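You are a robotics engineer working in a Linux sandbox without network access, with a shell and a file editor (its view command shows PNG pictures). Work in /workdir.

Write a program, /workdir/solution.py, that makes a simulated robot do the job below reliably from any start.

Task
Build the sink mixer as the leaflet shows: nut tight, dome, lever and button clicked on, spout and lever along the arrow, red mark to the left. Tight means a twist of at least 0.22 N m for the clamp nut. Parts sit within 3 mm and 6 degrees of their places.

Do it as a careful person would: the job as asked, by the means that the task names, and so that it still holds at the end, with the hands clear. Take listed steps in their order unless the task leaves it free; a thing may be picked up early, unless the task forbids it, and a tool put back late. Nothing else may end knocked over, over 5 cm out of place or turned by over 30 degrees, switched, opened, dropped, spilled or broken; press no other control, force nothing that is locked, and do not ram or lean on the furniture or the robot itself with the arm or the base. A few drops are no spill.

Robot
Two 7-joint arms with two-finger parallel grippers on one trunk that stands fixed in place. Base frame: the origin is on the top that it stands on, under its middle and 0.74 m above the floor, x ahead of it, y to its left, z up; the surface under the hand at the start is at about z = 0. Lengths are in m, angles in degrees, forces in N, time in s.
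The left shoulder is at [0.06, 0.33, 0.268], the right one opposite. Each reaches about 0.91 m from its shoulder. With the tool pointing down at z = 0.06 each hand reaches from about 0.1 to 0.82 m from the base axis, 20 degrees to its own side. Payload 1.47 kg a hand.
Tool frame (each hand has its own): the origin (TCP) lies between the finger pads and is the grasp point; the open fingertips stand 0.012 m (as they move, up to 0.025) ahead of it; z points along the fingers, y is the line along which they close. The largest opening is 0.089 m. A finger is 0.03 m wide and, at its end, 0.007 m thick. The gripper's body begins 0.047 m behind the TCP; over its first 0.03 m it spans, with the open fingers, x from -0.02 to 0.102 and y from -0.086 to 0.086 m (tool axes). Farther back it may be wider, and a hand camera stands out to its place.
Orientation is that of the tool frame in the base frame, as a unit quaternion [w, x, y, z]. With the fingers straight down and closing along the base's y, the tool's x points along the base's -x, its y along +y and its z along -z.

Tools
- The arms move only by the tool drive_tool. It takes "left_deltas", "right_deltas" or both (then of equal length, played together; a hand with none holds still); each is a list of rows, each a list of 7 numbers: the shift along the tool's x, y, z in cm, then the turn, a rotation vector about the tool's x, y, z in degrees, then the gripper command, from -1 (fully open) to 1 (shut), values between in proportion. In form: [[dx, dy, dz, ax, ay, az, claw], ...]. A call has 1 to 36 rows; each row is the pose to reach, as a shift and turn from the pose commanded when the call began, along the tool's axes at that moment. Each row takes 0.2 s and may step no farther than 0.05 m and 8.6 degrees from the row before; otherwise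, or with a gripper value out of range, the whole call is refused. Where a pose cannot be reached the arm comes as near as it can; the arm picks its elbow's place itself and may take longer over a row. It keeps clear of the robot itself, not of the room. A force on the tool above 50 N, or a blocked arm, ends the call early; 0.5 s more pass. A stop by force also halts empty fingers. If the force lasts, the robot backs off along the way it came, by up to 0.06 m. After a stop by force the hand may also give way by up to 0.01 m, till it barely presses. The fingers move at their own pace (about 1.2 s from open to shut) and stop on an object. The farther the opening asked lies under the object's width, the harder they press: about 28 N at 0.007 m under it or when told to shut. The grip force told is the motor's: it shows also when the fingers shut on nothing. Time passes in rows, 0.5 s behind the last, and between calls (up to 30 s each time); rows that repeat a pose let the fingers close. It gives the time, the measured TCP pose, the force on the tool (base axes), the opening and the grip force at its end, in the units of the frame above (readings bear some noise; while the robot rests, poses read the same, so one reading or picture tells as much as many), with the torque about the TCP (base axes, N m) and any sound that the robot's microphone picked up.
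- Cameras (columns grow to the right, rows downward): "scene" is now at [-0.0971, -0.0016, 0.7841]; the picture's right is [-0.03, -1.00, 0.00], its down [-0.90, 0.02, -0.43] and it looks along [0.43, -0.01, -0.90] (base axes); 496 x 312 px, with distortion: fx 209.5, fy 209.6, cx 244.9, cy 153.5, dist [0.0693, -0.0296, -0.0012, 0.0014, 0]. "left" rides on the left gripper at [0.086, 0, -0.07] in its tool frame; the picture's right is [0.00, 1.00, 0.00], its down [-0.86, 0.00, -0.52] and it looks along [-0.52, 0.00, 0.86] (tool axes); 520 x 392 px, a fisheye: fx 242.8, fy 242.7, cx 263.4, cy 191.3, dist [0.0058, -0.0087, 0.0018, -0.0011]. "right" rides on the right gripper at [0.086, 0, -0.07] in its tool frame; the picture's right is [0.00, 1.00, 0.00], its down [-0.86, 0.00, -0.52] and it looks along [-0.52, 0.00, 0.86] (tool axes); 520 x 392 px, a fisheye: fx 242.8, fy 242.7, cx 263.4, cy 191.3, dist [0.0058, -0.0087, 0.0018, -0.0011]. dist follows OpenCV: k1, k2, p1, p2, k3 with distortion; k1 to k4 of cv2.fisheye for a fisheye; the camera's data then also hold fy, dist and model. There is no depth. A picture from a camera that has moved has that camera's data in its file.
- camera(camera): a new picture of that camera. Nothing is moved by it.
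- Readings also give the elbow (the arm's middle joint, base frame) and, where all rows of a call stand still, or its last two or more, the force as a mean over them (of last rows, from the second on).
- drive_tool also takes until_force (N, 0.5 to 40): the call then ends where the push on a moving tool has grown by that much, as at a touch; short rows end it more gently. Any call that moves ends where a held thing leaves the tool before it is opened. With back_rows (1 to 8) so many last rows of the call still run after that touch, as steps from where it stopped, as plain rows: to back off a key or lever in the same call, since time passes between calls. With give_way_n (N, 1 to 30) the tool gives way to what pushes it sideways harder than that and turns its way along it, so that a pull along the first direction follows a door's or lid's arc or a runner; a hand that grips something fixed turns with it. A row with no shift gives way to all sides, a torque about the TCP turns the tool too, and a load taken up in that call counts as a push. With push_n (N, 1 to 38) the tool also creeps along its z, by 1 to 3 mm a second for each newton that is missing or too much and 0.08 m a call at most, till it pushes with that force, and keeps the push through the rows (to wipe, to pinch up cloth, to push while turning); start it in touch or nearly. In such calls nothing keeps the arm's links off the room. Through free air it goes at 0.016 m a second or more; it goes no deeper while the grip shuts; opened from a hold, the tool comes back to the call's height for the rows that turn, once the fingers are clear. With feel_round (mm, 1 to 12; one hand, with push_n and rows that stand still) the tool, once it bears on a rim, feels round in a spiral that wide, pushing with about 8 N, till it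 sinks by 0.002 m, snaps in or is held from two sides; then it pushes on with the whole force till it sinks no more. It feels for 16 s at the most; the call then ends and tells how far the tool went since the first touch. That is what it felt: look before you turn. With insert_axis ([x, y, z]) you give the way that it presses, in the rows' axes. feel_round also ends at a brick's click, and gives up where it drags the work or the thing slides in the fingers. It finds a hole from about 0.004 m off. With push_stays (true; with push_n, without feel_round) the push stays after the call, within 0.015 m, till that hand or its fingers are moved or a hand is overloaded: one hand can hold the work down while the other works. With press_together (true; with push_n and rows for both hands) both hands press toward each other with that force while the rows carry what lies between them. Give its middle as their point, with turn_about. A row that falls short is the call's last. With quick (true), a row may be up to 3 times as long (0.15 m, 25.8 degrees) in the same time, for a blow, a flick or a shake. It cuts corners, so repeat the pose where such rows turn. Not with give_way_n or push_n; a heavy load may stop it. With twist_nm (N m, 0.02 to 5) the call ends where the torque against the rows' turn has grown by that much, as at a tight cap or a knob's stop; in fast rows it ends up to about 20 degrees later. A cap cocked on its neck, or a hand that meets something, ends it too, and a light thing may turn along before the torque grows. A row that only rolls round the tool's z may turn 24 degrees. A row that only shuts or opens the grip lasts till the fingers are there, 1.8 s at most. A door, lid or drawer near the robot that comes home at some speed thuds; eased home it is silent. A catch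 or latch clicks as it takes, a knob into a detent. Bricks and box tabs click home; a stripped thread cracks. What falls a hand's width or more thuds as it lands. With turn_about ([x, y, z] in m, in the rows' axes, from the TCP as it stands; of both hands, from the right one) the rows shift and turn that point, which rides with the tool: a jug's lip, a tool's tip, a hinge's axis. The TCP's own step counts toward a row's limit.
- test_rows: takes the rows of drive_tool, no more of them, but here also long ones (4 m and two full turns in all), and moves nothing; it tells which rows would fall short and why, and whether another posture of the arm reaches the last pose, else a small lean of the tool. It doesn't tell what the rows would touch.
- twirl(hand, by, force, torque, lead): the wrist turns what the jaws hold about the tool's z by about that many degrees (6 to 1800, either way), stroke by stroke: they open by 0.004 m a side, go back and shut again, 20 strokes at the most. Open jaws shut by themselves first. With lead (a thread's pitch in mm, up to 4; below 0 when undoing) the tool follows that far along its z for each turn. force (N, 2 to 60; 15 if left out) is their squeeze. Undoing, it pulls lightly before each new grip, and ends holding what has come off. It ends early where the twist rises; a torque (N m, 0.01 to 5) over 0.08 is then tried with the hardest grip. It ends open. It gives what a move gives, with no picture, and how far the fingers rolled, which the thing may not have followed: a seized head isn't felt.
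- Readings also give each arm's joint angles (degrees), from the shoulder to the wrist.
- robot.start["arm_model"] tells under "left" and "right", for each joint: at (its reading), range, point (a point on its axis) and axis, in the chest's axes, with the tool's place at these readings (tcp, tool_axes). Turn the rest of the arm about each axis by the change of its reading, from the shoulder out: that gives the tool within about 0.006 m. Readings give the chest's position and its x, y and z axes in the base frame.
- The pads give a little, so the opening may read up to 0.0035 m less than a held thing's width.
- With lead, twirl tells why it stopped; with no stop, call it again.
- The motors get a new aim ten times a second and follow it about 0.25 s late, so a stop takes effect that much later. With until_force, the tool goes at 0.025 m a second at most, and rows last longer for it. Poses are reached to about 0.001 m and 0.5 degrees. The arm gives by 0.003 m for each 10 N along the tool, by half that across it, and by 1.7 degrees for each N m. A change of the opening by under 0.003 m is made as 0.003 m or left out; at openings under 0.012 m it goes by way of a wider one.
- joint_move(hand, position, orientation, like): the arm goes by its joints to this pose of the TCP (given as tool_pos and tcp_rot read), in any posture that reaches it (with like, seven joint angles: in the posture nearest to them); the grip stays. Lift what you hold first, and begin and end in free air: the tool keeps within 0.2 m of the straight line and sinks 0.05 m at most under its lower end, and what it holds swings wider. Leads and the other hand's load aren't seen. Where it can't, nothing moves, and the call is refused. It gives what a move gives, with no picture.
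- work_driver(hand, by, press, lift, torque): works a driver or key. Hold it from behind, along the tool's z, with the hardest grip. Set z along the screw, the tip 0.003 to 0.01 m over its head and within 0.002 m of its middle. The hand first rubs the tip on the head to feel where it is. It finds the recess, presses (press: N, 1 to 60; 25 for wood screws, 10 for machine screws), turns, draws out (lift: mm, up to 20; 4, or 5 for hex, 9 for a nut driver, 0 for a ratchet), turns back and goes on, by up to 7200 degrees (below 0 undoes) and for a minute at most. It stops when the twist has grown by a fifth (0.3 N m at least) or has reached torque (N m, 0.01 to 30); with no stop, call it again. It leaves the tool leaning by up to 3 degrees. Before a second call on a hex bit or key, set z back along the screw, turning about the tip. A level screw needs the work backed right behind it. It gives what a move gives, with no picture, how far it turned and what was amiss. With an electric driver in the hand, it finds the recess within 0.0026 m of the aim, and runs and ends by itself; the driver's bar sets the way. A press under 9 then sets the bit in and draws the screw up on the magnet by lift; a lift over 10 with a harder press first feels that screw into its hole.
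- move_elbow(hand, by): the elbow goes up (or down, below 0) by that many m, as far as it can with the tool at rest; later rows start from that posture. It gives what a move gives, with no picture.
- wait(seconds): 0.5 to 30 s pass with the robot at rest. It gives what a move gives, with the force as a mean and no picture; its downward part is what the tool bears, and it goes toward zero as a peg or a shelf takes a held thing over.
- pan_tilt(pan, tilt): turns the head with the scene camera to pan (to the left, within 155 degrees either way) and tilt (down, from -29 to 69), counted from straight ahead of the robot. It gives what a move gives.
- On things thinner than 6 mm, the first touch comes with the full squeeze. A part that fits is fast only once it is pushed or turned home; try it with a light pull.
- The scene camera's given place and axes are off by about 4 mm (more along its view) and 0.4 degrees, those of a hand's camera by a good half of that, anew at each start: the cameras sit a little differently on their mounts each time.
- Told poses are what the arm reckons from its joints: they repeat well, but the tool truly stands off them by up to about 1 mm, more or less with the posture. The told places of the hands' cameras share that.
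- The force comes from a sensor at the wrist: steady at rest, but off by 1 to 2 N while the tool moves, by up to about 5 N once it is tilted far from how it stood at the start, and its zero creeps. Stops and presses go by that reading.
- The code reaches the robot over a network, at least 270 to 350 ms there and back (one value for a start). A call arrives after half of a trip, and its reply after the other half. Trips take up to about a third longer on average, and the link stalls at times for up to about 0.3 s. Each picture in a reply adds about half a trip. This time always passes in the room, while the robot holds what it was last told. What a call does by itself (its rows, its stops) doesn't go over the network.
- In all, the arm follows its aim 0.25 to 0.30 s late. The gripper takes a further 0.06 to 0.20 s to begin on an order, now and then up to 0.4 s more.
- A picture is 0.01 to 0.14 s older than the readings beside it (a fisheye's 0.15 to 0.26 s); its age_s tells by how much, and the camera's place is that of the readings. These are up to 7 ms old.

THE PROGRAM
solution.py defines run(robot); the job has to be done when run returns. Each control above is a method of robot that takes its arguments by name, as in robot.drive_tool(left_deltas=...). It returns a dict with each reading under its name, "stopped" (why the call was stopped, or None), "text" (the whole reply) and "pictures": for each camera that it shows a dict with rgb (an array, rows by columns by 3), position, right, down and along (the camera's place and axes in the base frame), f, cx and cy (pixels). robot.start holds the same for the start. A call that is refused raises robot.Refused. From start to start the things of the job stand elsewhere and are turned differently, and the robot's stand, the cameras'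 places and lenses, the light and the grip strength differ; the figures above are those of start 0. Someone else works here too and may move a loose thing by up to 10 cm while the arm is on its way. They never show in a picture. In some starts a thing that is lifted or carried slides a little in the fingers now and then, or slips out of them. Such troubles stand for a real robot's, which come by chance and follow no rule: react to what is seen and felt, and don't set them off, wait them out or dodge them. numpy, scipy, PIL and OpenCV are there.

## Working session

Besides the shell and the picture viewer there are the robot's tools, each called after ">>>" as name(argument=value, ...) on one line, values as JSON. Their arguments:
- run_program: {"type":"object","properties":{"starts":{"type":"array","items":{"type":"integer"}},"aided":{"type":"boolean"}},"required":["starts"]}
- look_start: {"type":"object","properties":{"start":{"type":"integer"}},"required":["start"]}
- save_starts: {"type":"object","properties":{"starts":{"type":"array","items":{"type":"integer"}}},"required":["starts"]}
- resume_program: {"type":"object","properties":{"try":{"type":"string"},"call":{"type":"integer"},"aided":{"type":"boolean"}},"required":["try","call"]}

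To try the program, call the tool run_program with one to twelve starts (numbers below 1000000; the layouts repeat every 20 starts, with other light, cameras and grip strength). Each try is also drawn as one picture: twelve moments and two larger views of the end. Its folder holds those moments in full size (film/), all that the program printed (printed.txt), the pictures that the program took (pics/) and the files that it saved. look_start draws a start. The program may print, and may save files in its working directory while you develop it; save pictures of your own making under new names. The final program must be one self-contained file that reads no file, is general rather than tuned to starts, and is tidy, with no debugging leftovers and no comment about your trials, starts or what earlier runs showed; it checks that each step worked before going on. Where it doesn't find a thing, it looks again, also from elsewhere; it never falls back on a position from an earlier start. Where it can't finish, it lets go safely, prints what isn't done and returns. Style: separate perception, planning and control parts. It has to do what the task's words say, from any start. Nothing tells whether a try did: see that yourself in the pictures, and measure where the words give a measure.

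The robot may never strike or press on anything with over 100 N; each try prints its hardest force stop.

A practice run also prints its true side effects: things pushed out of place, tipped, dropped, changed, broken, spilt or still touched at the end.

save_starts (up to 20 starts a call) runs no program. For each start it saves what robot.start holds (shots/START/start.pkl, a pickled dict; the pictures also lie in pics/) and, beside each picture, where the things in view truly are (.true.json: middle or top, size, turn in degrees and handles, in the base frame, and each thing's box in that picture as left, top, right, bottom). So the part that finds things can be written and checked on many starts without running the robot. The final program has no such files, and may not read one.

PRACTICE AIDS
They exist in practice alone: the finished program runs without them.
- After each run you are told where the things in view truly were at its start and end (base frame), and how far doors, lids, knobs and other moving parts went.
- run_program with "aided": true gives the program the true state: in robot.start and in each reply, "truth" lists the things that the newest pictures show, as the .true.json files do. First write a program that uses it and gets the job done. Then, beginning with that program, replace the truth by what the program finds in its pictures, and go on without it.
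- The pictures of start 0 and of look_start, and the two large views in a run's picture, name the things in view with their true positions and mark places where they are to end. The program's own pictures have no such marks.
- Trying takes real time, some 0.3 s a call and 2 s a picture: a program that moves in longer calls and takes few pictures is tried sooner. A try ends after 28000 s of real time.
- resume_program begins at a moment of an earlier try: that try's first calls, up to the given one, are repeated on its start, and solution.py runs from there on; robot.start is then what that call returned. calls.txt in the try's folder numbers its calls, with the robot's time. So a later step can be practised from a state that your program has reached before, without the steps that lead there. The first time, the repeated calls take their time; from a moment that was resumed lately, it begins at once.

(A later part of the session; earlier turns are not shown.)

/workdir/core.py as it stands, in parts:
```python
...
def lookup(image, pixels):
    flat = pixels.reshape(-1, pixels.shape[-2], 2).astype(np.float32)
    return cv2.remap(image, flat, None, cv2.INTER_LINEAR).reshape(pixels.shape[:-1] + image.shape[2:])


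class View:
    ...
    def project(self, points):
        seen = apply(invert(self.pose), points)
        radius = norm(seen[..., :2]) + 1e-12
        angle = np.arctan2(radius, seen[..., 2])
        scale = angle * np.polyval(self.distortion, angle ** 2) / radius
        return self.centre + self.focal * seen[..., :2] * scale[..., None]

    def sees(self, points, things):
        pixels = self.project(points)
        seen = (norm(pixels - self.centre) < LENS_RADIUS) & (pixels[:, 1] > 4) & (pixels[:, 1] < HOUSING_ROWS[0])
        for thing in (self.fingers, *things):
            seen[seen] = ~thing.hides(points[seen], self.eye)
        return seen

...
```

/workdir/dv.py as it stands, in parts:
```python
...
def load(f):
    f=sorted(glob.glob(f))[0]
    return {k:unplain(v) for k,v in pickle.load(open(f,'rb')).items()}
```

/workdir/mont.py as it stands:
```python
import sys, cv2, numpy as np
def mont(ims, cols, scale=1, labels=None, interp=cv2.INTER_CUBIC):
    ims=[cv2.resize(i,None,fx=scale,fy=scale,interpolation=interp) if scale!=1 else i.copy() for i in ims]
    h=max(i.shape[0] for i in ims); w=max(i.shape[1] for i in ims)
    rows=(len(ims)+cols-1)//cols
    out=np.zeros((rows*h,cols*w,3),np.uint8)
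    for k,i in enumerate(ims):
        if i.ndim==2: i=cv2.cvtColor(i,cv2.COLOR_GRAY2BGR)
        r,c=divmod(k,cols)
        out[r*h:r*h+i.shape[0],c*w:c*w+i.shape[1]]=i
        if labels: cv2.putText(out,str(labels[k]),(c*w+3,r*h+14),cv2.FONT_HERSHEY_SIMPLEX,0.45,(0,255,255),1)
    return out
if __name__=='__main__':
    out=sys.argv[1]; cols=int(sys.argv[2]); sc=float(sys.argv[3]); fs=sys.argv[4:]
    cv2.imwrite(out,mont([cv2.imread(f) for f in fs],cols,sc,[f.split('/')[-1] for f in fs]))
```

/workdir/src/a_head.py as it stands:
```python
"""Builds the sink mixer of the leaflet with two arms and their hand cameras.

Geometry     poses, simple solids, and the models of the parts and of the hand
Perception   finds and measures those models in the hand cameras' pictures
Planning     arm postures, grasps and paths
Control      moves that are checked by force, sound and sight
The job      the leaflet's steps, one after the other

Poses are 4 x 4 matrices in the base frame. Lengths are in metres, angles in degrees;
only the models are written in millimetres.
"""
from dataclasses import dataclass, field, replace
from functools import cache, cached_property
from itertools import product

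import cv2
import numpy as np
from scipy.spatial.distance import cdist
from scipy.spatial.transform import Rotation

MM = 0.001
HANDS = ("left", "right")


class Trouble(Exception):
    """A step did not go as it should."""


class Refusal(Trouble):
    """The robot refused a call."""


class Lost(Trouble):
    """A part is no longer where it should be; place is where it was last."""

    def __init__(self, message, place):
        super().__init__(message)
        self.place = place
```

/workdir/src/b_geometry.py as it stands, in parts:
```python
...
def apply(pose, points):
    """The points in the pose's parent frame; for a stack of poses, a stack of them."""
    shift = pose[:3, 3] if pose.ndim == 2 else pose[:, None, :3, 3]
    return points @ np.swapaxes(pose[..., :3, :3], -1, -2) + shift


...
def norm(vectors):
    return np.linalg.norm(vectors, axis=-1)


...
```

```bash
cd /workdir && cat src/f_job.py; cat build.py dv.py x.sh
```

```text
# ======================================================================================
# The job
# ======================================================================================

NUT_TORQUE = 0.33       # N m; the nut is tight from 0.22 on
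PRESS_LIMIT = 43        # N
ATTEMPTS = 6
SURVEY = ((0.44, 0.27, 0), (0.34, 0.30, 90), (0.33, 0.22, 180), (0.30, 0.08, -90))  # x, y and heading, for the left


class Job:
    """What is known of the table, and the steps that build the mixer on it."""

    def __init__(self, robot):
        self.arms = {hand: Arm(robot, hand) for hand in HANDS}
        self.bodies = {}        # for each arm, the mixer's body as that arm reckons it
        self.fixtures = list(ROBOT_FIXTURES)
        self.loose = {}         # parts on the table
        self.built = {}         # parts on the mixer, with their poses in the body's frame
        self.axis = None        # the column's place as the working arm last saw it
        self.done = []
        self.surveys = 0

    def mixer(self, hand="left", without=None):
        body = self.bodies[hand]
        return [body] + [Thing(part.model, body.pose @ pose) for part, pose in self.built.items() if part is not without]

    def others(self, part, hand="left"):
        """Everything on the table but the part."""
        return self.mixer(hand, part) + self.fixtures + [thing for other, thing in self.loose.items() if other is not part]

    def use(self, hand):
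        """One arm, with the other out of its way."""
        self.park(self.arms[HANDS[hand == "left"]])
        return self.arms[hand]

    def park(self, arm):
        pose = make_pose((0.3, -MIRROR[arm.hand] * 0.5, TRAVEL_HEIGHT + 0.04), pointing_down(-MIRROR[arm.hand] * 150))
        if norm(arm.pose[:3, 3] - pose[:3, 3]) > 0.02:
            arm.travel(pose)

    # Looking

    def survey(self):
        """Pictures of the whole table, from other places each time."""
        views, shift, swing = [], *((0, 0), (0.04, 35), (-0.02, -35))[self.surveys % 3]
        self.surveys += 1
        for hand in HANDS:
            arm, side = self.use(hand), -MIRROR[hand]
            arm.open(WIDEST)
            for x, y, yaw in SURVEY:
                poses = [make_pose((x + shift, side * (y + shift), TRAVEL_HEIGHT), pointing_down(side * (yaw + swing + more)))
                         for more in (0, 20)]
                arm.travel(next(pose for pose in poses if posture(hand, pose) is not None))
                views.append(arm.look())
        return views

    def study(self):
        """Finds the body, measures both cameras against it, and finds what else is on the table."""
        views = []
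        while not (body := views and find_body(views)):
            if self.surveys == 3:
                raise Trouble("the mixer's body was not found")
            views += self.survey()
        for hand in HANDS[::-1]:
            arm, close = self.use(hand), []
            first = heading(from_shoulder(hand, body.position)) - MIRROR[hand] * 45
            for quarter in range(4):
                pose = make_pose(body.position + (0, 0, 0.21), pointing_down(first - MIRROR[hand] * 90 * quarter))
                (arm.move if quarter else arm.travel)(pose)
                close.append(arm.look())
            self.bodies[hand] = calibrate(close + [view for view in views if view.camera is arm.camera], body)
            if not self.bodies[hand]:
                raise Trouble(f"the {hand} camera could not measure the mixer's body")
            LOG("body", hand, self.bodies[hand].position * 1000, heading(self.bodies[hand].pose[:, 0]), arm.camera.error)
            views += close
        leaflet = find_leaflet(views, body)
        self.fixtures += [Thing(PLATE_TABS, self.bodies["left"].pose)] + ([leaflet] if leaflet else [])
        SAVE("study", views=views, bodies=list(self.bodies.values()), leaflet=leaflet)
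        self.take_stock(views)

    def take_stock(self, views):
        """Finds the parts that are not on the mixer yet, the largest first."""
        overview = Overview(views, np.array([-0.1, -0.75]), (0.85, 0.75), 3 * MM, self.mixer() + self.fixtures)
        self.loose = {}
        for part in sorted(PARTS, key=lambda part: -len(part.model.points) * part.model.step ** 2):
            if part not in self.built and (thing := find_part(overview, part.model, self.rests(part), self.others(part))):
                self.loose[part] = thing
                rings = [thing for thing in self.loose.values() if thing.model is SLIP_RING]
                if part.model is SLIP_RING and len(rings) == 2 and (rest := find_rest(rings)):
                    self.fixtures = [thing for thing in self.fixtures if thing.model is not RING_REST] + [rest]

    def rests(self, part):
        return [make_pose((0, 0, z)) for z in ((0.018, 0) if part.model is SLIP_RING else (0,))]

    def look_closely(self, arm, part):
        """Measures a part from just above where it was last seen; tells whether it is still there."""
        before, view = self.loose.pop(part), arm.look()
        middle = before.points[:, :2].mean(0)
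        reach = norm(before.points[:, :2] - middle).max() + 0.12
        overview = Overview([view], middle - reach, middle + reach, 2.5 * MM, self.mixer(arm.hand))
        thing = find_part(overview, part.model, self.rests(part), self.others(part, arm.hand))
        SAVE("look " + part.model.name, view=view, thing=thing, before=before, others=self.others(part, arm.hand))
        if not thing:
            raise Trouble(f"the {part.model.name} is no longer where it was seen")
        self.loose[part] = thing
        change = offset(before.pose, thing.pose)
        LOG("closely", part.model.name, change)
        return norm(change[:3]) < 6 and norm(change[3:]) < 12

    # Handling

    def goal(self, part, hand="left"):
        return raised(self.bodies[hand].pose, max(part.seat, 0.13) if part.slides else part.seat)

    def plan(self, part, failed):
        """How to bring the part to the mixer; the spout is swung aside if it is in the way."""
        def attempt():
            return plan_transfer(part, self.loose[part], self.goal(part), Obstacles(self.others(part)), failed)

        transfer, spout = attempt(), next((other for other in self.built if other.model is SPOUT), None)
        if spout and (not transfer or transfer.cost > 14):
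            pose, side = self.built[spout], (invert(self.bodies["left"].pose) @ self.loose[part].pose)[1, 3]
            aside = -np.copysign(50, side)
            self.built[spout] = raised(make_pose(axes=spin("z", aside)), spout.home)
            freer, self.built[spout] = attempt(), pose
            if freer and (not transfer or freer.cost < transfer.cost - 4):
                self.swivel(spout, aside)
                transfer = freer
        if not transfer:
            raise Trouble(f"there is no room to grasp the {part.model.name}")
        LOG("plan", part.model.name, transfer.hand, "yaw", round(heading(-(self.loose[part].pose @ transfer.grip)[:, 0])), "lean", round(np.degrees(np.arcsin(-transfer.grip[2, 0]))), "turn", round(transfer.turn), "cost", round(transfer.cost, 1))
        return transfer

    def fetch(self, part, failed):
        """Picks the part up and carries it over the mixer; returns the arm that holds it."""
        for _ in range(4):
            transfer = self.plan(part, failed)
            arm, thing = self.use(transfer.hand), self.loose[part]
            failed.append((arm.hand, thing.pose @ transfer.grip))
            arm.open(transfer.opening)
            arm.travel(raised(thing.pose @ transfer.grip, LOOK_HEIGHT))
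            failed.pop()
            if self.look_closely(arm, part):
                break
        else:
            raise Trouble(f"the {part.model.name} does not stay where it is seen")
        end = make_pose(self.bodies[arm.hand].position, turned(thing.pose, transfer.turn)[:3, :3])
        thing = self.loose[part]
        grasp = thing.pose @ transfer.grip
        failed.append((arm.hand, grasp))
        arm.move(raised(grasp, thing.points[:, 2].max() - thing.position[2] - part.holds[0].tips + 0.012))
        if not arm.creep(grasp, step=0.005) and arm.pose[2, 3] > grasp[2, 3] + 2 * MM:
            raise Trouble(f"the fingers met something on their way to the {part.model.name}")
        arm.grasp(thing, transfer.width)
        failed.pop()
        SAVE("grasp " + part.model.name, view=arm.look(), thing=arm.carried)
        del self.loose[part]
        end = raised(end, self.top(part) + HOVER) @ invert(arm.load.pose)
        turn = transfer.turn + float(wrap(heading(end[:, 0]) - heading(arm.pose[:, 0]) - transfer.turn))
        path = route(arm.pose, end, turn, hand_model(transfer.width), arm.load, Obstacles(self.others(part)))
        arm.move(*path, step=0.025)
        return arm

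    def top(self, part):
        """The height of the mixer's highest point, without the part."""
        return max(thing.points[:, 2].max() for thing in self.mixer(without=part))

    def tool_for(self, arm, part, height):
        """The tool's pose that holds the part upright on the mixer's axis, turned as it has to go in."""
        yaw = heading((arm.carried.pose if part.model.round else self.bodies[arm.hand].pose)[:, 0])
        return make_pose(np.r_[self.axis, height], spin("z", yaw)) @ invert(arm.load.pose)

    def aim(self, arm, part):
        """Measures the held part and the column in one picture, and brings the two into line."""
        for gap in (0.012, 0.004):
            view, mixer = arm.look(), self.mixer(arm.hand)
            expected = Thing(part.model, view.tool @ arm.load.pose)
            held = measure_held(view, expected, mixer)
            SAVE("held " + part.model.name, view=view, expected=expected, thing=held, others=mixer)
            if not held:
                raise Trouble(f"the {part.model.name} does not show in the hand")
            arm.load = Thing(part.model, invert(view.tool) @ held.pose)
            body = measure_body(view, mixer[0], [held, *mixer[1:]])
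            self.axis = apply(body.pose, np.array([0, 0, self.top(part)]))[:2]
            LOG("axis", (self.axis - mixer[0].position[:2]) * 1000, "held off", (held.position[:2] - self.axis) * 1000)
            arm.align(self.tool_for(arm, part, self.top(part) + gap))

    def insert(self, arm, part):
        """Lowers the held part on to its seat, or as far as the hand can follow it, and lets go."""
        def short():
            return arm.carried.position[2] - depth

        for attempt in range(3):
            self.aim(arm, part)
            obstacles, depth = Obstacles(self.mixer(arm.hand)), part.seat
            hand = hand_model(arm.load_width + 0.012)
            while part.slides and depth < 0.135 and obstacles.gap(Thing(hand, self.tool_for(arm, part, depth))) < 0.004:
                depth += 0.002
            arm.creep(self.tool_for(arm, part, depth - 0.001), step=0.002, force=8)
            LOG("inserted", part.model.name, "short", round(short() * 1000, 1), "M", arm.read("moment"))
            if short() > 0.003:
                arm.feel()
                LOG("felt", round(short() * 1000, 1))
            for degrees in () if part.model.round else (6, -12):
                if short() > 0.003:
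                    arm.wriggle(degrees)
                    LOG("wriggled", round(short() * 1000, 1))
            if short() <= 0.003:
                break
            SAVE("stuck " + part.model.name, view=arm.look(), thing=arm.carried, others=self.mixer(arm.hand))
            arm.move(self.tool_for(arm, part, self.top(part) + HOVER), step=0.005)
        else:
            raise Trouble(f"the {part.model.name} did not go on")
        PROBE(self, arm, part)  # dev
        self.built[part] = raised(np.eye(4), part.seat)
        arm.open(arm.load_width + 0.012)
        self.withdraw(arm)

    def withdraw(self, arm):
        arm.rise(self.top(None) + 0.04)

    def over_axis(self, arm, opening, height):
        """Brings the upright, empty hand on to the mixer's axis; returns its pose with the fingertips at this height."""
        pose = make_pose(np.r_[self.axis, height + fingertip(opening)], pointing_down(heading(-arm.pose[:, 0])))
        arm.move(raised(pose, arm.pose[2, 3] - pose[2, 3]))
        arm.open(opening)
        return pose

    def fasten(self, arm, part, clicks):
        """Screws the nut tight, or presses a part till it clicks."""
        if part.model is NUT:
            pose = self.over_axis(arm, 0.062, part.seat + 0.003)
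            arm.align(raised(pose, 0.025))
            if not arm.creep(pose, step=0.005) or not arm.screw_tight(NUT_TORQUE):
                raise Trouble("the nut did not come tight")
            self.withdraw(arm)
        elif part.press is not None and arm.clicks == clicks:
            pose = self.over_axis(arm, part.press, part.seat + part.model.points[:, 2].max())
            arm.align(raised(pose, 0.008))
            arm.creep(raised(pose, -0.006), step=0.002)
            arm.press(PRESS_LIMIT)
            self.withdraw(arm)
            if arm.clicks == clicks:
                raise Trouble(f"the {part.model.name} did not click")
        self.built[part] = raised(np.eye(4), part.home)

    def check(self, arm, part):
        arm.open(WIDEST)
        view, mixer = arm.look(), self.mixer(arm.hand, part)
        expected = Thing(part.model, raised(self.bodies[arm.hand].pose, part.home))
        thing = measure_height(view, expected, mixer, max(0.01, self.top(part) - part.home))
        SAVE("check " + part.model.name, view=view, expected=expected, thing=thing, others=mixer)

    def swivel(self, spout, yaw):
        """Swings the spout to this heading from the arrow."""
        now = heading(self.built[spout][:, 0])
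        arm = self.use("left" if (now + yaw) / 2 < 0 else "right")
        body = self.bodies[arm.hand].pose
        grip = make_pose((0.14, 0, spout.home + 0.022 + fingertip(0.024)), pointing_down(180))
        arc = [turned(body, angle) @ grip for angle in np.linspace(now, yaw, 15)]
        arm.open(0.05)
        arm.travel(raised(arc[0], 0.04))
        arm.creep(arc[0], step=0.005)
        arm.grasp(Thing(SPOUT, body @ self.built[spout]), 0.024)
        arm.move(*arc)
        arm.open(0.05)
        self.built[spout] = raised(make_pose(axes=spin("z", yaw)), spout.home)
        self.withdraw(arm)

    def recover(self):
        for arm in self.arms.values():
            if arm.load:
                raise Trouble("holding")
            arm.rise(0.12)

    def build_in(self, part):
        failed = []
        for attempt in range(ATTEMPTS):
            try:
                if part not in self.loose:
                    self.take_stock(self.survey())
                if part not in self.loose:
                    raise Trouble(f"the {part.model.name} was not found")
                arm = self.fetch(part, failed)
                clicks = arm.clicks
                self.insert(arm, part)
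                self.fasten(arm, part, clicks)
                self.check(arm, part)
                self.done.append(part)
                return
            except Trouble as trouble:
                print(f"{trouble}; trying again")
                LOG("TROUBLE", trouble)
                if part in self.built or attempt > 2:
                    raise
                self.recover()

    def build(self):
        self.study()
        for part in PARTS:
            self.build_in(part)
        spout = PARTS[2]
        if abs(heading(self.built[spout][:, 0])) > 2:
            self.swivel(spout, 0)


def run(robot):
    job = Job(robot)
    try:
        job.build()
        for arm in job.arms.values():
            job.park(arm)
    except Trouble as trouble:
        print(f"Stopped: {trouble}")
    left = [part.model.name for part in PARTS if part not in job.done]
    print(f"Not done: {', '.join(left)}" if left else "The mixer is built.")
"""python3 build.py [final]: joins src/*.py; 'final' drops the LOG/SAVE lines."""
import glob,sys,re
src=''.join(open(f).read() for f in sorted(glob.glob('/workdir/src/*.py'))).rstrip()+'\n'
DEV='''
import os as _os, pickle as _pickle
np.set_printoptions(precision=2, suppress=True, linewidth=200)
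ECHO = False
def LOG(*a):
    if ECHO: print(*a)
    elif _os.getcwd() != "/workdir": print(*a, file=open("log.txt", "a"))
def PROBE(job, arm, part):
    if part.model in (BASE_RING, NUT, DOME): return
    mid = raised(arm.aim, 0.0015); arm.move(mid); flat = spin("z", heading(arm.aim[:, 0])); res = []
    f0 = arm.read("wrist_force")
    for d in ((1, 0), (-1, 0), (0, 1), (0, -1)):
        arm.move(shifted(mid, flat @ np.r_[d, 0] * 0.0016))
        res.append(np.r_[(flat.T @ np.r_[arm.carried.position[:2] - job.axis, 0])[:2] * 1000, (flat.T @ (arm.read("wrist_force") - f0))[:2]])
    arm.move(mid, raised(mid, -0.0015))
    LOG("PROBE", part.model.name, "x", res[0][[0, 2]], res[1][[0, 2]], "y", res[2][[1, 3]], res[3][[1, 3]], "centre", round((res[0][0] + res[1][0]) / 2, 2), round((res[2][1] + res[3][1]) / 2, 2))
def SAVE(tag, **d):
    n = len([f for f in _os.listdir(".") if f.endswith(".pkl")])
    def plain(x):
        if isinstance(x, Thing): return ("thing", x.model.name, x.pose)
        if isinstance(x, View): return ("view", x.picture, x.camera.mount, x.camera.error.copy(), x.opening, x.tool[:3, 3])
        if isinstance(x, (list, tuple)): return [plain(i) for i in x]
        return x
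    _pickle.dump({k: plain(v) for k, v in d.items()}, open(f"{n:03d}_{tag.replace(' ', '_')}.pkl", "wb"))
'''
if 'final' in sys.argv:
    out=''.join(l for l in src.splitlines(True) if not re.match(r'\s*(LOG|SAVE)\(',l) and '# dev' not in l)
    open('/workdir/solution.py','w').write(out)
else:
    out=src.replace('\nMM = 0.001\n',DEV+'\nMM = 0.001\n',1)
    open('/workdir/core.py','w').write(out)
    if 'sol' in sys.argv: open('/workdir/solution.py','w').write(out)
"dev helpers"
import json,glob,os,pickle
from core import *
from mont import mont
np.set_printoptions(precision=2,suppress=True,linewidth=170)
MOUNT=make_pose([0.086,0,-0.07],Rotation.from_matrix(np.array([[0,1,0],[-0.8557,0,-0.5175],[-0.5175,0,0.8557]]).T).as_matrix())
def loadpic(f):
    if f.endswith('.pkl'): return pickle.load(open(f,'rb'))
    c=json.load(open(f[:-4]+'.json')); c['rgb']=cv2.imread(f)[:,:,::-1].copy(); return c
def canvas(v,centre=None,half=90,scale=4,g=1.0):
    im=np.clip(v.colour[...,::-1]*170*g,0,255).astype(np.uint8)
    if centre is None: o=np.zeros(2); size=(im.shape[1]*scale,im.shape[0]*scale)
    else: o=v.project(np.array(centre,float))-half; size=(2*half*scale,)*2
    A=np.array([[scale,0,-o[0]*scale],[0,scale,-o[1]*scale]],float)
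    return cv2.warpAffine(im,A,tuple(int(s) for s in size),flags=cv2.INTER_CUBIC),lambda p:(p-o)*scale
def dots(im,P,col,r=1):
    for p in P:
        if np.all(np.abs(p)<1e4): cv2.circle(im,(int(p[0]*16),int(p[1]*16)),int(r*16),col,-1,cv2.LINE_AA,4)
def overlay(v,things,centre=None,half=90,scale=4,fingers=False,g=1.0,others=()):
    im,f=canvas(v,centre,half,scale,g)
    for t in things:
        e=v.edges(t,[o for o in list(things)+list(others) if o is not t])
        if len(e): dots(im,f(v.trace(t.pose,e)[0]),(0,255,0))
    if fingers:
        t=Thing(Model('f',v.fingers.model.solids,1.5*MM),v.tool); e=v.edges(t,[]); dots(im,f(v.trace(t.pose,e)[0]),(255,0,255))
    return im
def at(x,y,z=0,yaw=0): return make_pose((x,y,z),spin('z',yaw))
SURV=sorted(glob.glob('/workdir/runs/034_*'),key=lambda d:int(d.split('start')[1]))+['/workdir/runs/033_start4']
def truth_of(d):
    T={}
    for f in glob.glob(d+'/*.pkl'):
        for t in loadpic(f)['read'].get('truth',[]): T[(t['name'],tuple(t['centre']))]=t
    return list(T.values())
NAMES={'base ring':BASE_RING,'slip ring':SLIP_RING,'swivel spout':SPOUT,'tap cartridge':CARTRIDGE,'clamp nut':NUT,'dome cover':DOME,'tap lever':LEVER,'index button':BUTTON}
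def true_thing(t):
    m=NAMES.get(t['name'])
    if m is None: return None
    yaw=t['yaw']-90; d={'swivel spout':73.5,'tap lever':41.5,'tap cartridge':1.5}.get(t['name'],0)*MM
    c=np.array(t['centre'][:2])-d*spin('z',yaw)[:2,0]
    return Thing(m,at(*c,t['foot_top_z'][0],yaw))
def views_of(d,cams=None):
    cams=cams or {h:Camera(MOUNT) for h in HANDS}
    out={}
    for h in HANDS:
        out[h]=[]
        for k in range(8):
            p=loadpic(f'{d}/{h}{k}.pkl'); out[h].append(View(p,cams[h],(camera_pose(p)@invert(MOUNT))[:3,3],0.0887))
    return out
def calibrated(d):
    cams={h:Camera(MOUNT) for h in HANDS}; V=views_of(d,cams); B={}
    ov=Overview(V['left'][:4],np.array([0,-0.45]),(0.75,0.45),0.006)
    body=ov.search(BODY,np.eye(4),count=1)[0][1]
    for h in HANDS:
        b=fit_edges(V[h][3:],body,(10,10,0,0,0,5),reaches=(20,14,10,8,5))
        B[h]=fit_edges(V[h][3:],b,(10,10,0,0,0,5),camera=cams[h],reaches=(6,5,4,3,2,1.5,1.5))
    return V,B,cams
MODELS={m.name:m for m in [BODY,PLATE_TABS,RING_REST,LEAFLET,LEAFLET_FOOT,BASE_RING,SLIP_RING,SPOUT,CARTRIDGE,NUT,DOME,LEVER,BUTTON]+[t.model for t in ROBOT_FIXTURES]}
def unplain(x):
    if isinstance(x,tuple) and x and x[0]=='thing': return Thing(MODELS[x[1]],x[2])
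    if isinstance(x,tuple) and x and x[0]=='view': return View(x[1],Camera(x[2],x[3]),x[5] if len(x)>5 else (camera_pose(x[1])@invert(x[2]))[:3,3],x[4])
    if isinstance(x,list): return [unplain(i) for i in x]
    return x
def load(f):
    f=sorted(glob.glob(f))[0]
    return {k:unplain(v) for k,v in pickle.load(open(f,'rb')).items()}
#!/bin/sh
# x.sh file.py : installs core + an experiment as solution.py
python3 build.py && cat core.py "$1" > solution.py
```

View /workdir/start0/pics/000_scene.png

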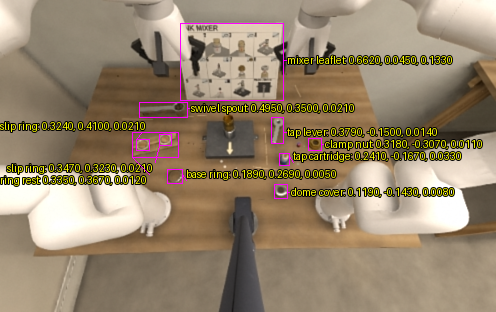

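```bash
cd /workdir && ls runs | tail -12; ls runs/040_start8; grep -v -E "^   [lr] |^cand" runs/040_start8/log.txt | cut -c1-200 | head -120; cat t_plan.py; cat ed.py t_show.py
```

```text
034_start42
034_start63
034_start85
035_start3
036_start0
037_start0
038_start0
039_start0
040_start0
040_start8
041_start0
042_start0
000_study.pkl
001_look_base_ring.pkl
002_look_base_ring.pkl
003_look_base_ring.pkl
004_grasp_base_ring.pkl
005_held_base_ring.pkl
006_held_base_ring.pkl
007_check_base_ring.pkl
008_look_slip_ring.pkl
009_grasp_slip_ring.pkl
010_held_slip_ring.pkl
011_held_slip_ring.pkl
012_check_slip_ring.pkl
013_look_spout.pkl
014_grasp_spout.pkl
015_held_spout.pkl
016_held_spout.pkl
017_check_spout.pkl
018_look_slip_ring.pkl
019_grasp_slip_ring.pkl
020_held_slip_ring.pkl
021_held_slip_ring.pkl
022_check_slip_ring.pkl
023_look_cartridge.pkl
024_look_cartridge.pkl
025_grasp_cartridge.pkl
026_held_cartridge.pkl
027_held_cartridge.pkl
028_check_cartridge.pkl
029_look_nut.pkl
030_grasp_nut.pkl
031_held_nut.pkl
032_held_nut.pkl
033_check_nut.pkl
034_look_dome.pkl
035_grasp_dome.pkl
036_held_dome.pkl
037_held_dome.pkl
038_check_dome.pkl
039_look_lever.pkl
040_grasp_lever.pkl
041_held_lever.pkl
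042_held_lever.pkl
calls.txt
film
film.png
log.txt
pics
printed.txt
solution.py
body right [309.72 -49.91   0.  ] 179.9888814386529 [-1.87  0.09 -3.65 -0.27  0.23 -0.12]
body left [309.55 -50.28   0.  ] 179.81791347937 [-1.66 -0.57  1.63 -0.12 -0.11  0.03]
plan base ring left yaw 15 lean 0 turn 0 cost 2.8
closely base ring [ 1.15 -0.09  0.    0.    0.    0.  ]
TROUBLE the fingers did not shut on the base ring
plan base ring left yaw -165 lean 0 turn 0 cost 2.8
closely base ring [10.21 94.23  0.    0.    0.    0.  ]
plan base ring left yaw 165 lean 0 turn 0 cost 2.6
closely base ring [ 0.04 -0.35  0.    0.    0.    0.  ]
held base ring [0.52 0.59] [-0.91 -0.01 -0.2  -0.01 -0.21  0.  ] [ 0.84  0.29 -1.91  0.02  1.07 -0.  ]
axis [0.09 0.1 ] held off [-1.14  0.3 ]
    align [-0.   -0.05 -0.  ] [-0.01 -0.21  0.  ]
held base ring [0.54 0.61] [ 0.08  0.03 -0.11 -0.02 -0.06 -0.  ] [ 1.8   0.3  -1.71  0.01  1.23  0.  ]
axis [0.12 0.22] held off [-0.21  0.14]
    align [-0.14 -0.13 -0.19] [-0.08  0.2  -0.  ]
inserted base ring short -1.2 M [-0.01 -0.01  0.  ]
height base ring [ 0.11 -0.06  1.91 -0.03  0.04 -0.  ] 0.5 0.51
plan slip ring left yaw 105 lean 0 turn 0 cost 3.4
closely slip ring [0.31 0.62 0.   0.   0.   0.  ]
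held slip ring [0.56 0.64] [-0.44  0.25 -0.2  -0.01 -0.33 -0.  ] [ 0.75  0.22 -1.59 -0.01 -0.09  0.  ]
axis [0.17 0.37] held off [-0.16  0.34]
    align [-0.15 -0.04 -0.3 ] [-0.01 -0.33 -0.  ]
held slip ring [0.6  0.64] [ 0.13  0.11 -0.16 -0.   -0.22  0.  ] [ 1.05  0.02 -1.24 -0.01  0.07  0.  ]
axis [-0.06  0.24] held off [ 0.09 -0.09]
    align [ 0.22 -0.16 -0.24] [-0.15 -0.15 -0.  ]
inserted slip ring short 0.9 M [-0.06 -0.02  0.01]
PROBE slip ring x [-0.3  -3.07] [-0.83  1.28] y [ 0.06 -3.9 ] [-0.84  0.78] centre -0.56 -0.39
height slip ring [-0.08  0.13 -0.19 -0.02  0.02 -0.  ] 0.66 0.68
plan spout left yaw -162 lean 0 turn -18 cost 4.4
closely spout [ 0.68  0.51  0.    0.    0.   -0.21]
held spout [0.47 0.6 ] [-0.1   0.25  0.16  0.03 -0.03  0.01] [-0.27  0.1  -1.89  0.01 -0.17  0.38]
axis [ 0.32 -0.09] held off [-0.86  0.19]
    align [ 0.56  0.39 -0.33] [-0.01 -0.04  0.15]
held spout [0.62 0.59] [-0.01 -0.02  0.01  0.    0.02 -0.1 ] [-0.11  0.13  0.73  0.08 -0.12  0.01]
axis [0.45 0.13] held off [-1.11 -0.51]
    align [-0.69 -0.71  0.14] [-0.01 -0.14  0.05]
inserted spout short 1.6 M [ 0.12 -0.24  0.05]
PROBE spout x [ 0.37 -2.4 ] [-0.45  2.49] y [ 0.29 -2.5 ] [-0.55  2.2 ] centre -0.04 -0.13
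height spout [-0.38  0.12  0.03 -0.31  0.08  0.2 ] 0.41 0.53
plan slip ring left yaw 105 lean 0 turn 0 cost 7.9
closely slip ring [ 0.19 -0.12  0.    0.    0.    0.  ]
held slip ring [0.54 0.65] [-0.52  0.21 -0.2  -0.01 -0.31  0.  ] [ 0.73  0.24 -1.75 -0.03 -0.09 -0.  ]
axis [0.26 0.  ] held off [-0.07 -0.83]
    align [-0.05 -0.07  0.05] [-0.03 -0.09  0.  ]
held slip ring [0.62 0.63] [-0.    0.03  0.03 -0.04 -0.01 -0.  ] [-0.28  0.04  0.34 -0.04 -0.34  0.  ]
axis [0.08 0.03] held off [-0.02 -0.07]
    align [ 0.31 -0.31 -0.28] [-0.07 -0.1   0.  ]
inserted slip ring short 1.7 M [ 0.11 -0.12 -0.01]
PROBE slip ring x [ 0.62 -2.4 ] [-0.36  2.11] y [ 0.23 -2.19] [-0.54  1.61] centre 0.13 -0.15
height slip ring [-0.13 -0.02  2.11  0.    0.11  0.  ] 0.4 0.68
plan cartridge left yaw -6 lean 0 turn 6 cost 7.3
closely cartridge [ 0.25 -0.15  0.    0.    0.   61.46]
plan cartridge left yaw 55 lean 0 turn -56 cost 7.8
TROUBLE the left arm found no way to its next posture
plan cartridge left yaw 100 lean 0 turn -56 cost 10.7
closely cartridge [ 0.17  0.53  0.    0.    0.   -1.05]
held cartridge [0.47 0.48] [-0.57  0.17 -0.02  0.05 -0.06 -0.31] [-0.5   0.15 -0.44  0.06 -0.48 -0.46]
axis [0.04 0.37] held off [0.8  0.18]
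    align [0.39 0.41 0.12] [ 0.01 -0.01 -0.07]
held cartridge [0.5 0.5] [ 0.02  0.03 -0.01  0.07 -0.02 -0.42] [ 0.03  0.02  0.04  0.09  0.07 -0.55]
axis [-0.15  0.28] held off [-0.53 -0.62]
    align [-0.62 -0.45 -0.67] [ 0.09 -0.04 -0.02]
inserted cartridge short 0.2 M [ 0.02 -0.04  0.  ]
PROBE cartridge x [-0.15 -2.48] [-0.68  2.68] y [ 0.41 -3.95] [-0.15  2.83] centre -0.41 0.13
height cartridge [ 0.18 -0.06  0.27  0.06  0.3  -2.19] 0.53 0.61
plan nut right yaw 165 lean 15 turn 0 cost 7.5
closely nut [1.04 1.47 0.   0.   0.   0.  ]
held nut [0.62 0.71] [-0.47  0.02 -0.13 -0.    0.01 -0.  ] [-0.01  0.02 -1.22  0.   -0.67 -0.  ]
axis [0.13 0.02] held off [-0.76  0.42]
    align [0.16 0.1  0.25] [-0.    0.01  0.  ]
held nut [0.69 0.7 ] [ 0.04  0.01 -0.13  0.01 -0.05 -0.  ] [ 0.42  0.   -0.95  0.02 -0.54  0.  ]
axis [0.07 0.02] held off [0.05 0.07]
    align [-0.08 -0.34 -0.33] [ 0.01 -0.04 -0.  ]
inserted nut short -1.1 M [-0.04 -0.02  0.01]
    align [ 0.21  0.59 -0.36] [-0.13 -0.1  -0.04]
height nut [ 0.    0.2   0.4  -0.14 -0.34 -0.  ] 0.72 0.79
plan dome right yaw 165 lean 25 turn 0 cost 9.6
closely dome [ 1.69 -0.44  0.    0.    0.    0.  ]
held dome [0.34 0.35] [-0.61  0.11 -0.04  0.01  0.06 -0.  ] [ 0.74  0.1  -1.16  0.01  1.69  0.  ]
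axis [ 0.19 -0.07] held off [-0.92  0.1 ]
    align [-0.58  0.06 -0.2 ] [ 0.01  0.06 -0.  ]
held dome [0.34 0.36] [-0.02  0.05 -0.03 -0.    0.06  0.  ] [ 1.03  0.05 -0.45  0.02  2.14  0.  ]
axis [ 0.07 -0.17] held off [ 0.39 -0.04]
    align [ 0.4   0.12 -0.46] [ 0.    0.12 -0.  ]
inserted dome short 0.3 M [ 0.01 -0.05  0.  ]
    align [ 0.21 -0.32 -0.46] [0.13 0.1  0.01]
height dome [-0.05  0.01 -0.91 -0.06 -0.16 -0.  ] 0.34 0.38
plan lever right yaw -178 lean 0 turn -2 cost 3.2
closely lever [ 0.3  -0.42  0.    0.    0.    0.04]
held lever [0.48 0.56] [-1.28  0.12 -0.13 -0.01  0.07 -0.48] [-0.15  0.03 -1.72  0.01 -0.01 -0.67]
axis [-0.16 -0.11] held off [-1.47  0.38]
    align [0.05 0.08 0.03] [-0.01  0.07  0.07]
held lever [0.48 0.57] [ 0.05  0.02 -0.12 -0.02  0.03 -0.05] [ 0.97 -0.06 -1.47 -0.   -0.14  0.03]
axis [ 0.08 -0.27] held off [-0.45 -0.18]
    align [-0.16  0.13  0.15] [-0.03  0.1   0.02]
inserted lever short 9.0 M [-0.02 -0.09  0.  ]
felt 0.6
PROBE lever x [-0.44 -3.28] [-1.17  2.78] y [ 0.76 -2.3 ] [0.08 1.81] centre -0.81 0.42
    align [-0.5   0.09 -0.05] [-0.12 -0.23 -0.  ]
TROUBLE the right arm was stopped: stopped in row 2 (right hand): the held thing left the tool; the commanded pose is now the measured one
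from dv import *
import time,core,sys
BOD={0:(360,50),1:(360,-50),2:(360,50),3:(310,-50),5:(360,0),6:(310,-50),7:(360,-100),9:(360,0),12:(360,-50),13:(310,50),16:(360,-50),19:(360,100),4:(360,0)}
for d in SURV[:13]:
    n=int(d.split('start')[1])%20; TT=truth_of(d); T=[t for t in map(true_thing,TT) if t]
    body=Thing(BODY,at(BOD[n][0]/1000,BOD[n][1]/1000,0,180))
    t=[t for t in TT if t['name']=='mixer leaflet'][0]; a=at(*t['centre'][:2],0,t['yaw']+90)
    leaf=Thing(LEAFLET,a@make_pose((-0.0965,0,0),spin('x',90)))
    fixed=[body,Thing(PLATE_TABS,body.pose),leaf,find_rest([t for t in T if t.model is SLIP_RING]),*ROBOT_FIXTURES]
    out=f'{n:2d}'; t0=time.time()
    for part in PARTS:
        th=[t for t in T if t.model is part.model][0]; T.remove(th)
        ob=Obstacles(T+fixed); goal=raised(body.pose,max(part.seat,0.12) if part.slides else part.seat)
        p=plan_transfer(part,th,goal,ob)
        if p is None: out+=f' |{part.model.name[:4]} NONE'
        else:
            g=th.pose@p.grip
            out+=f" |{part.model.name[:4]} {p.hand[0]} y{heading(-p.grip[:,0]):.0f} l{np.degrees(np.arcsin(-g[2,0])):.0f} t{p.turn:.0f}{' n' if p.opening<p.width+0.01 else ''} c{p.cost:.0f}"
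        fixed.append(Thing(part.model,raised(body.pose,part.home)))
    print(out,f'{time.time()-t0:.0f}s',flush=True)
def sub(f,a,b,n=1):
    f={'a':'src/a_head.py','b':'src/b_geometry.py','c':'src/c_perception.py','d':'src/d_planning.py','e':'src/e_control.py','f':'src/f_job.py'}.get(f,f)
    s=open(f).read(); assert s.count(a)>=1,(f,a); assert n==0 or s.count(a)==1,(f,a,'many')
    open(f,'w').write(s.replace(a,b))
"t_show.py run_dir pattern... : overlays of saved fits"
import sys
from dv import *
ims=[];lab=[]
half=int(os.environ.get('H',110)); sc=int(os.environ.get('S',3))
for pat in sys.argv[1:]:
  for f in sorted(glob.glob(pat)):
    d=load(f); t=d.get('thing') or d.get('expected') or d.get('before'); v=d['view']
    o=d.get('others',[]) if 'look' not in f else []
    c=t.position+t.pose[:3,2]*0.01
    ims.append(overlay(v,[t]+o,c,half,sc)); lab.append(f.split('/')[-2][:3]+'/'+f.split('/')[-1][:-4])
    if os.environ.get('RAW'): ims.append(canvas(v,c,half,sc)[0]); lab.append('')
cv2.imwrite('v/show.png',mont(ims,int(os.environ.get('C',2)),1,lab))
```

```bash
cd /workdir && ls -t v | head -60; ls -t v | grep -i leaf; cat runs/040_start8/calls.txt | tail -20; cat runs/040_start8/printed.txt | tail
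```

```text
show.png
a.png
m.png
m2.png
279 673.6 s drive_tool
280 674.8 s drive_tool
281 676.3 s drive_tool
282 677.5 s drive_tool
283 679.0 s drive_tool
284 680.4 s drive_tool
285 682.1 s drive_tool
286 683.5 s drive_tool
287 684.9 s drive_tool
288 687.1 s drive_tool
289 688.4 s drive_tool
290 689.7 s drive_tool
291 690.9 s drive_tool
292 693.0 s drive_tool
293 694.2 s drive_tool
294 695.5 s drive_tool
295 696.8 s drive_tool
296 698.1 s drive_tool
297 699.4 s drive_tool
298 700.6 s drive_tool
the fingers did not shut on the base ring; trying again
the left arm found no way to its next posture; trying again
the right arm was stopped: stopped in row 2 (right hand): the held thing left the tool; the commanded pose is now the measured one; trying again
Stopped: the right arm was stopped: stopped in row 2 (right hand): the held thing left the tool; the commanded pose is now the measured one
Not done: lever, button
```

```bash
cd /workdir && cat > t_leaf.py <<'E'
from dv import *
d=load('runs/040_start8/000*'); L=d['leaflet']
# rectify leaflet from the best views
best=[]
for v in d['views']:
    c=apply(L.pose,np.array([0.0965,0.1325,0]))
    if v.sees(c[None],[]).all(): best.append((norm(v.eye-c),v))
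best.sort(key=lambda t:t[0]); v=best[0][1]; print(best[0][0],len(best))
u,w=np.meshgrid(np.linspace(-0.21,0.21,840),np.linspace(1,0,560))
P=apply(L.pose,np.c_[w.ravel()*0.193,w.ravel()*0.265,u.ravel()]).reshape(560,840,3)
im=lookup(v.colour,v.project(P)); cv2.imwrite('v/a.png',np.clip(im[...,::-1]*150,0,255).astype(np.uint8))
E
python3 build.py && python3 t_leaf.py; ls pics | head; ls runs | head -20
```

```text
0.35339064816278765 6
002_start0
003_start0
004_start0
005_start0
006_start0
007_start0
008_start0
009_start8
010_start0
011_start0
012_start0
013_start0
014_start0
015_start0
016_start0
017_start0
018_start0
019_start0
020_start0
021_start0
```

View /workdir/v/a.png

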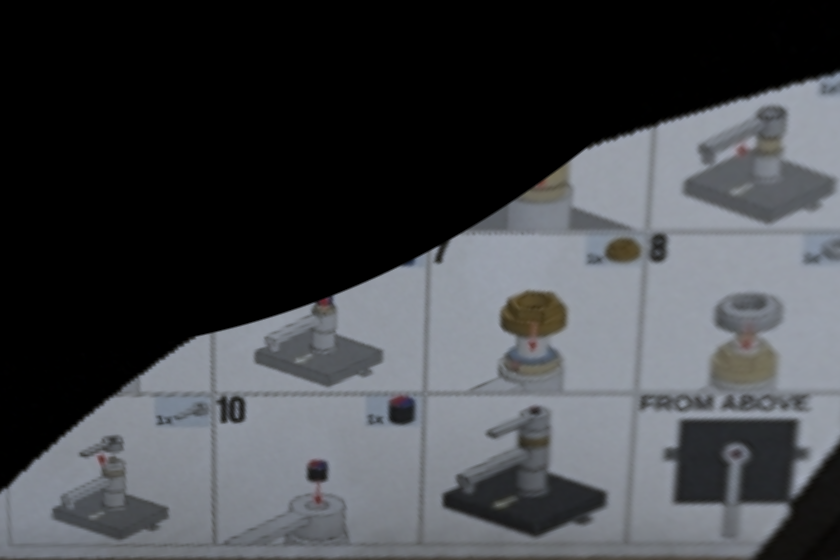

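```bash
cd /workdir && grep -h "twirl" runs/040_start*/log.txt | cut -c1-420; grep -h "^cand" runs/040_start8/log.txt | awk '{print $2,$3,$4,$5,$6}' | head -40; grep -h "heard" runs/04*/log.txt | cut -c1-260 | head
```

```text
   r twirl 543.2 [359.7  50.  167.1] w 0.0739 F [ 0.  -0.2 -0.2] {'by': 360, 'force': 20, 'torque': 0.33, 'lead': 2} ['fingers rolled: 360.0', 'strokes: 4']
   r twirl 574.2 [359.8  50.2 165.8] w 0.0739 F [ 0.2 -0.2 -0.3] {'by': 360, 'force': 20, 'torque': 0.33, 'lead': 2} ['fingers rolled: 360.0', 'strokes: 4']
   r twirl 613.0 [359.4  49.9 163.8] w 0.0737 F [ 0.1  0.  -0.3] {'by': 360, 'force': 20, 'torque': 0.33, 'lead': 2} ['fingers rolled: 340.0', 'strokes: 5', 'stopped: the twist at the wrist rose to the torque asked for']
   r twirl 496.3 [310.  -50.1 167. ] w 0.0745 F [-0.2  0.  -0.3] {'by': 360, 'force': 20, 'torque': 0.33, 'lead': 2} ['fingers rolled: 360.0', 'strokes: 4']
   r twirl 527.2 [309.4 -49.8 166.6] w 0.0739 F [-0.6 -0.1 -0.2] {'by': 360, 'force': 20, 'torque': 0.33, 'lead': 2} ['fingers rolled: 360.0', 'strokes: 4']
   r twirl 565.8 [309.2 -49.7 165.8] w 0.0748 F [-0.4 -0.2 -0.1] {'by': 360, 'force': 20, 'torque': 0.33, 'lead': 2} ['fingers rolled: 312.0', 'strokes: 5', 'stopped: the twist at the wrist rose to the torque asked for']
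spout 0.8 0.55 [543.84 322.8
spout 0.76 0.29 [358.06 262.51
spout 0.66 0.23 [370.73 267.35
spout 0.62 0.14 [518.41 181.96
lever 0.89 0.62 [ 431.05
lever 0.7 0.19 [509.27 56.78
cartridge 0.5 0.66 [ 173.63
nut 0.49 0.72 [ 236.43
dome 0.84 0.51 [ 213.23
base ring 0.71 0.63 [155.41
slip ring 0.94 0.77 [302.91
slip ring 0.9 0.72 [282.37
slip ring 0.9 0.72 [282.37
button 0.46 0.72 [ 244.85
base ring 0.8 0.68 [156.56
base ring 0.94 0.66 [166.77
base ring 0.63 0.66 [166.81
slip ring 0.91 0.72 [303.21
spout 0.9 0.58 [543.35 322.11
spout 0.81 0.28 [353.98 260.29
spout 0.7 0.23 [531.52 316.59
slip ring 0.92 0.68 [282.56
cartridge 0.61 0.67 [ 173.39
cartridge 0.59 0.65 [ 173.73
nut 0.9 0.75 [ 237.46
dome 0.65 0.42 [ 214.91
lever 0.98 0.59 [ 430.73
   r drive 623.6 [311.  -48.4 191.9] w 0.0305 F [-2.9 -1.4 15.2]  ['heard: snap']
   r drive 699.4 [311.1 -49.1 221. ] w 0.0249 F [-11.1  -9.   36.9]  ['heard: snap']
```

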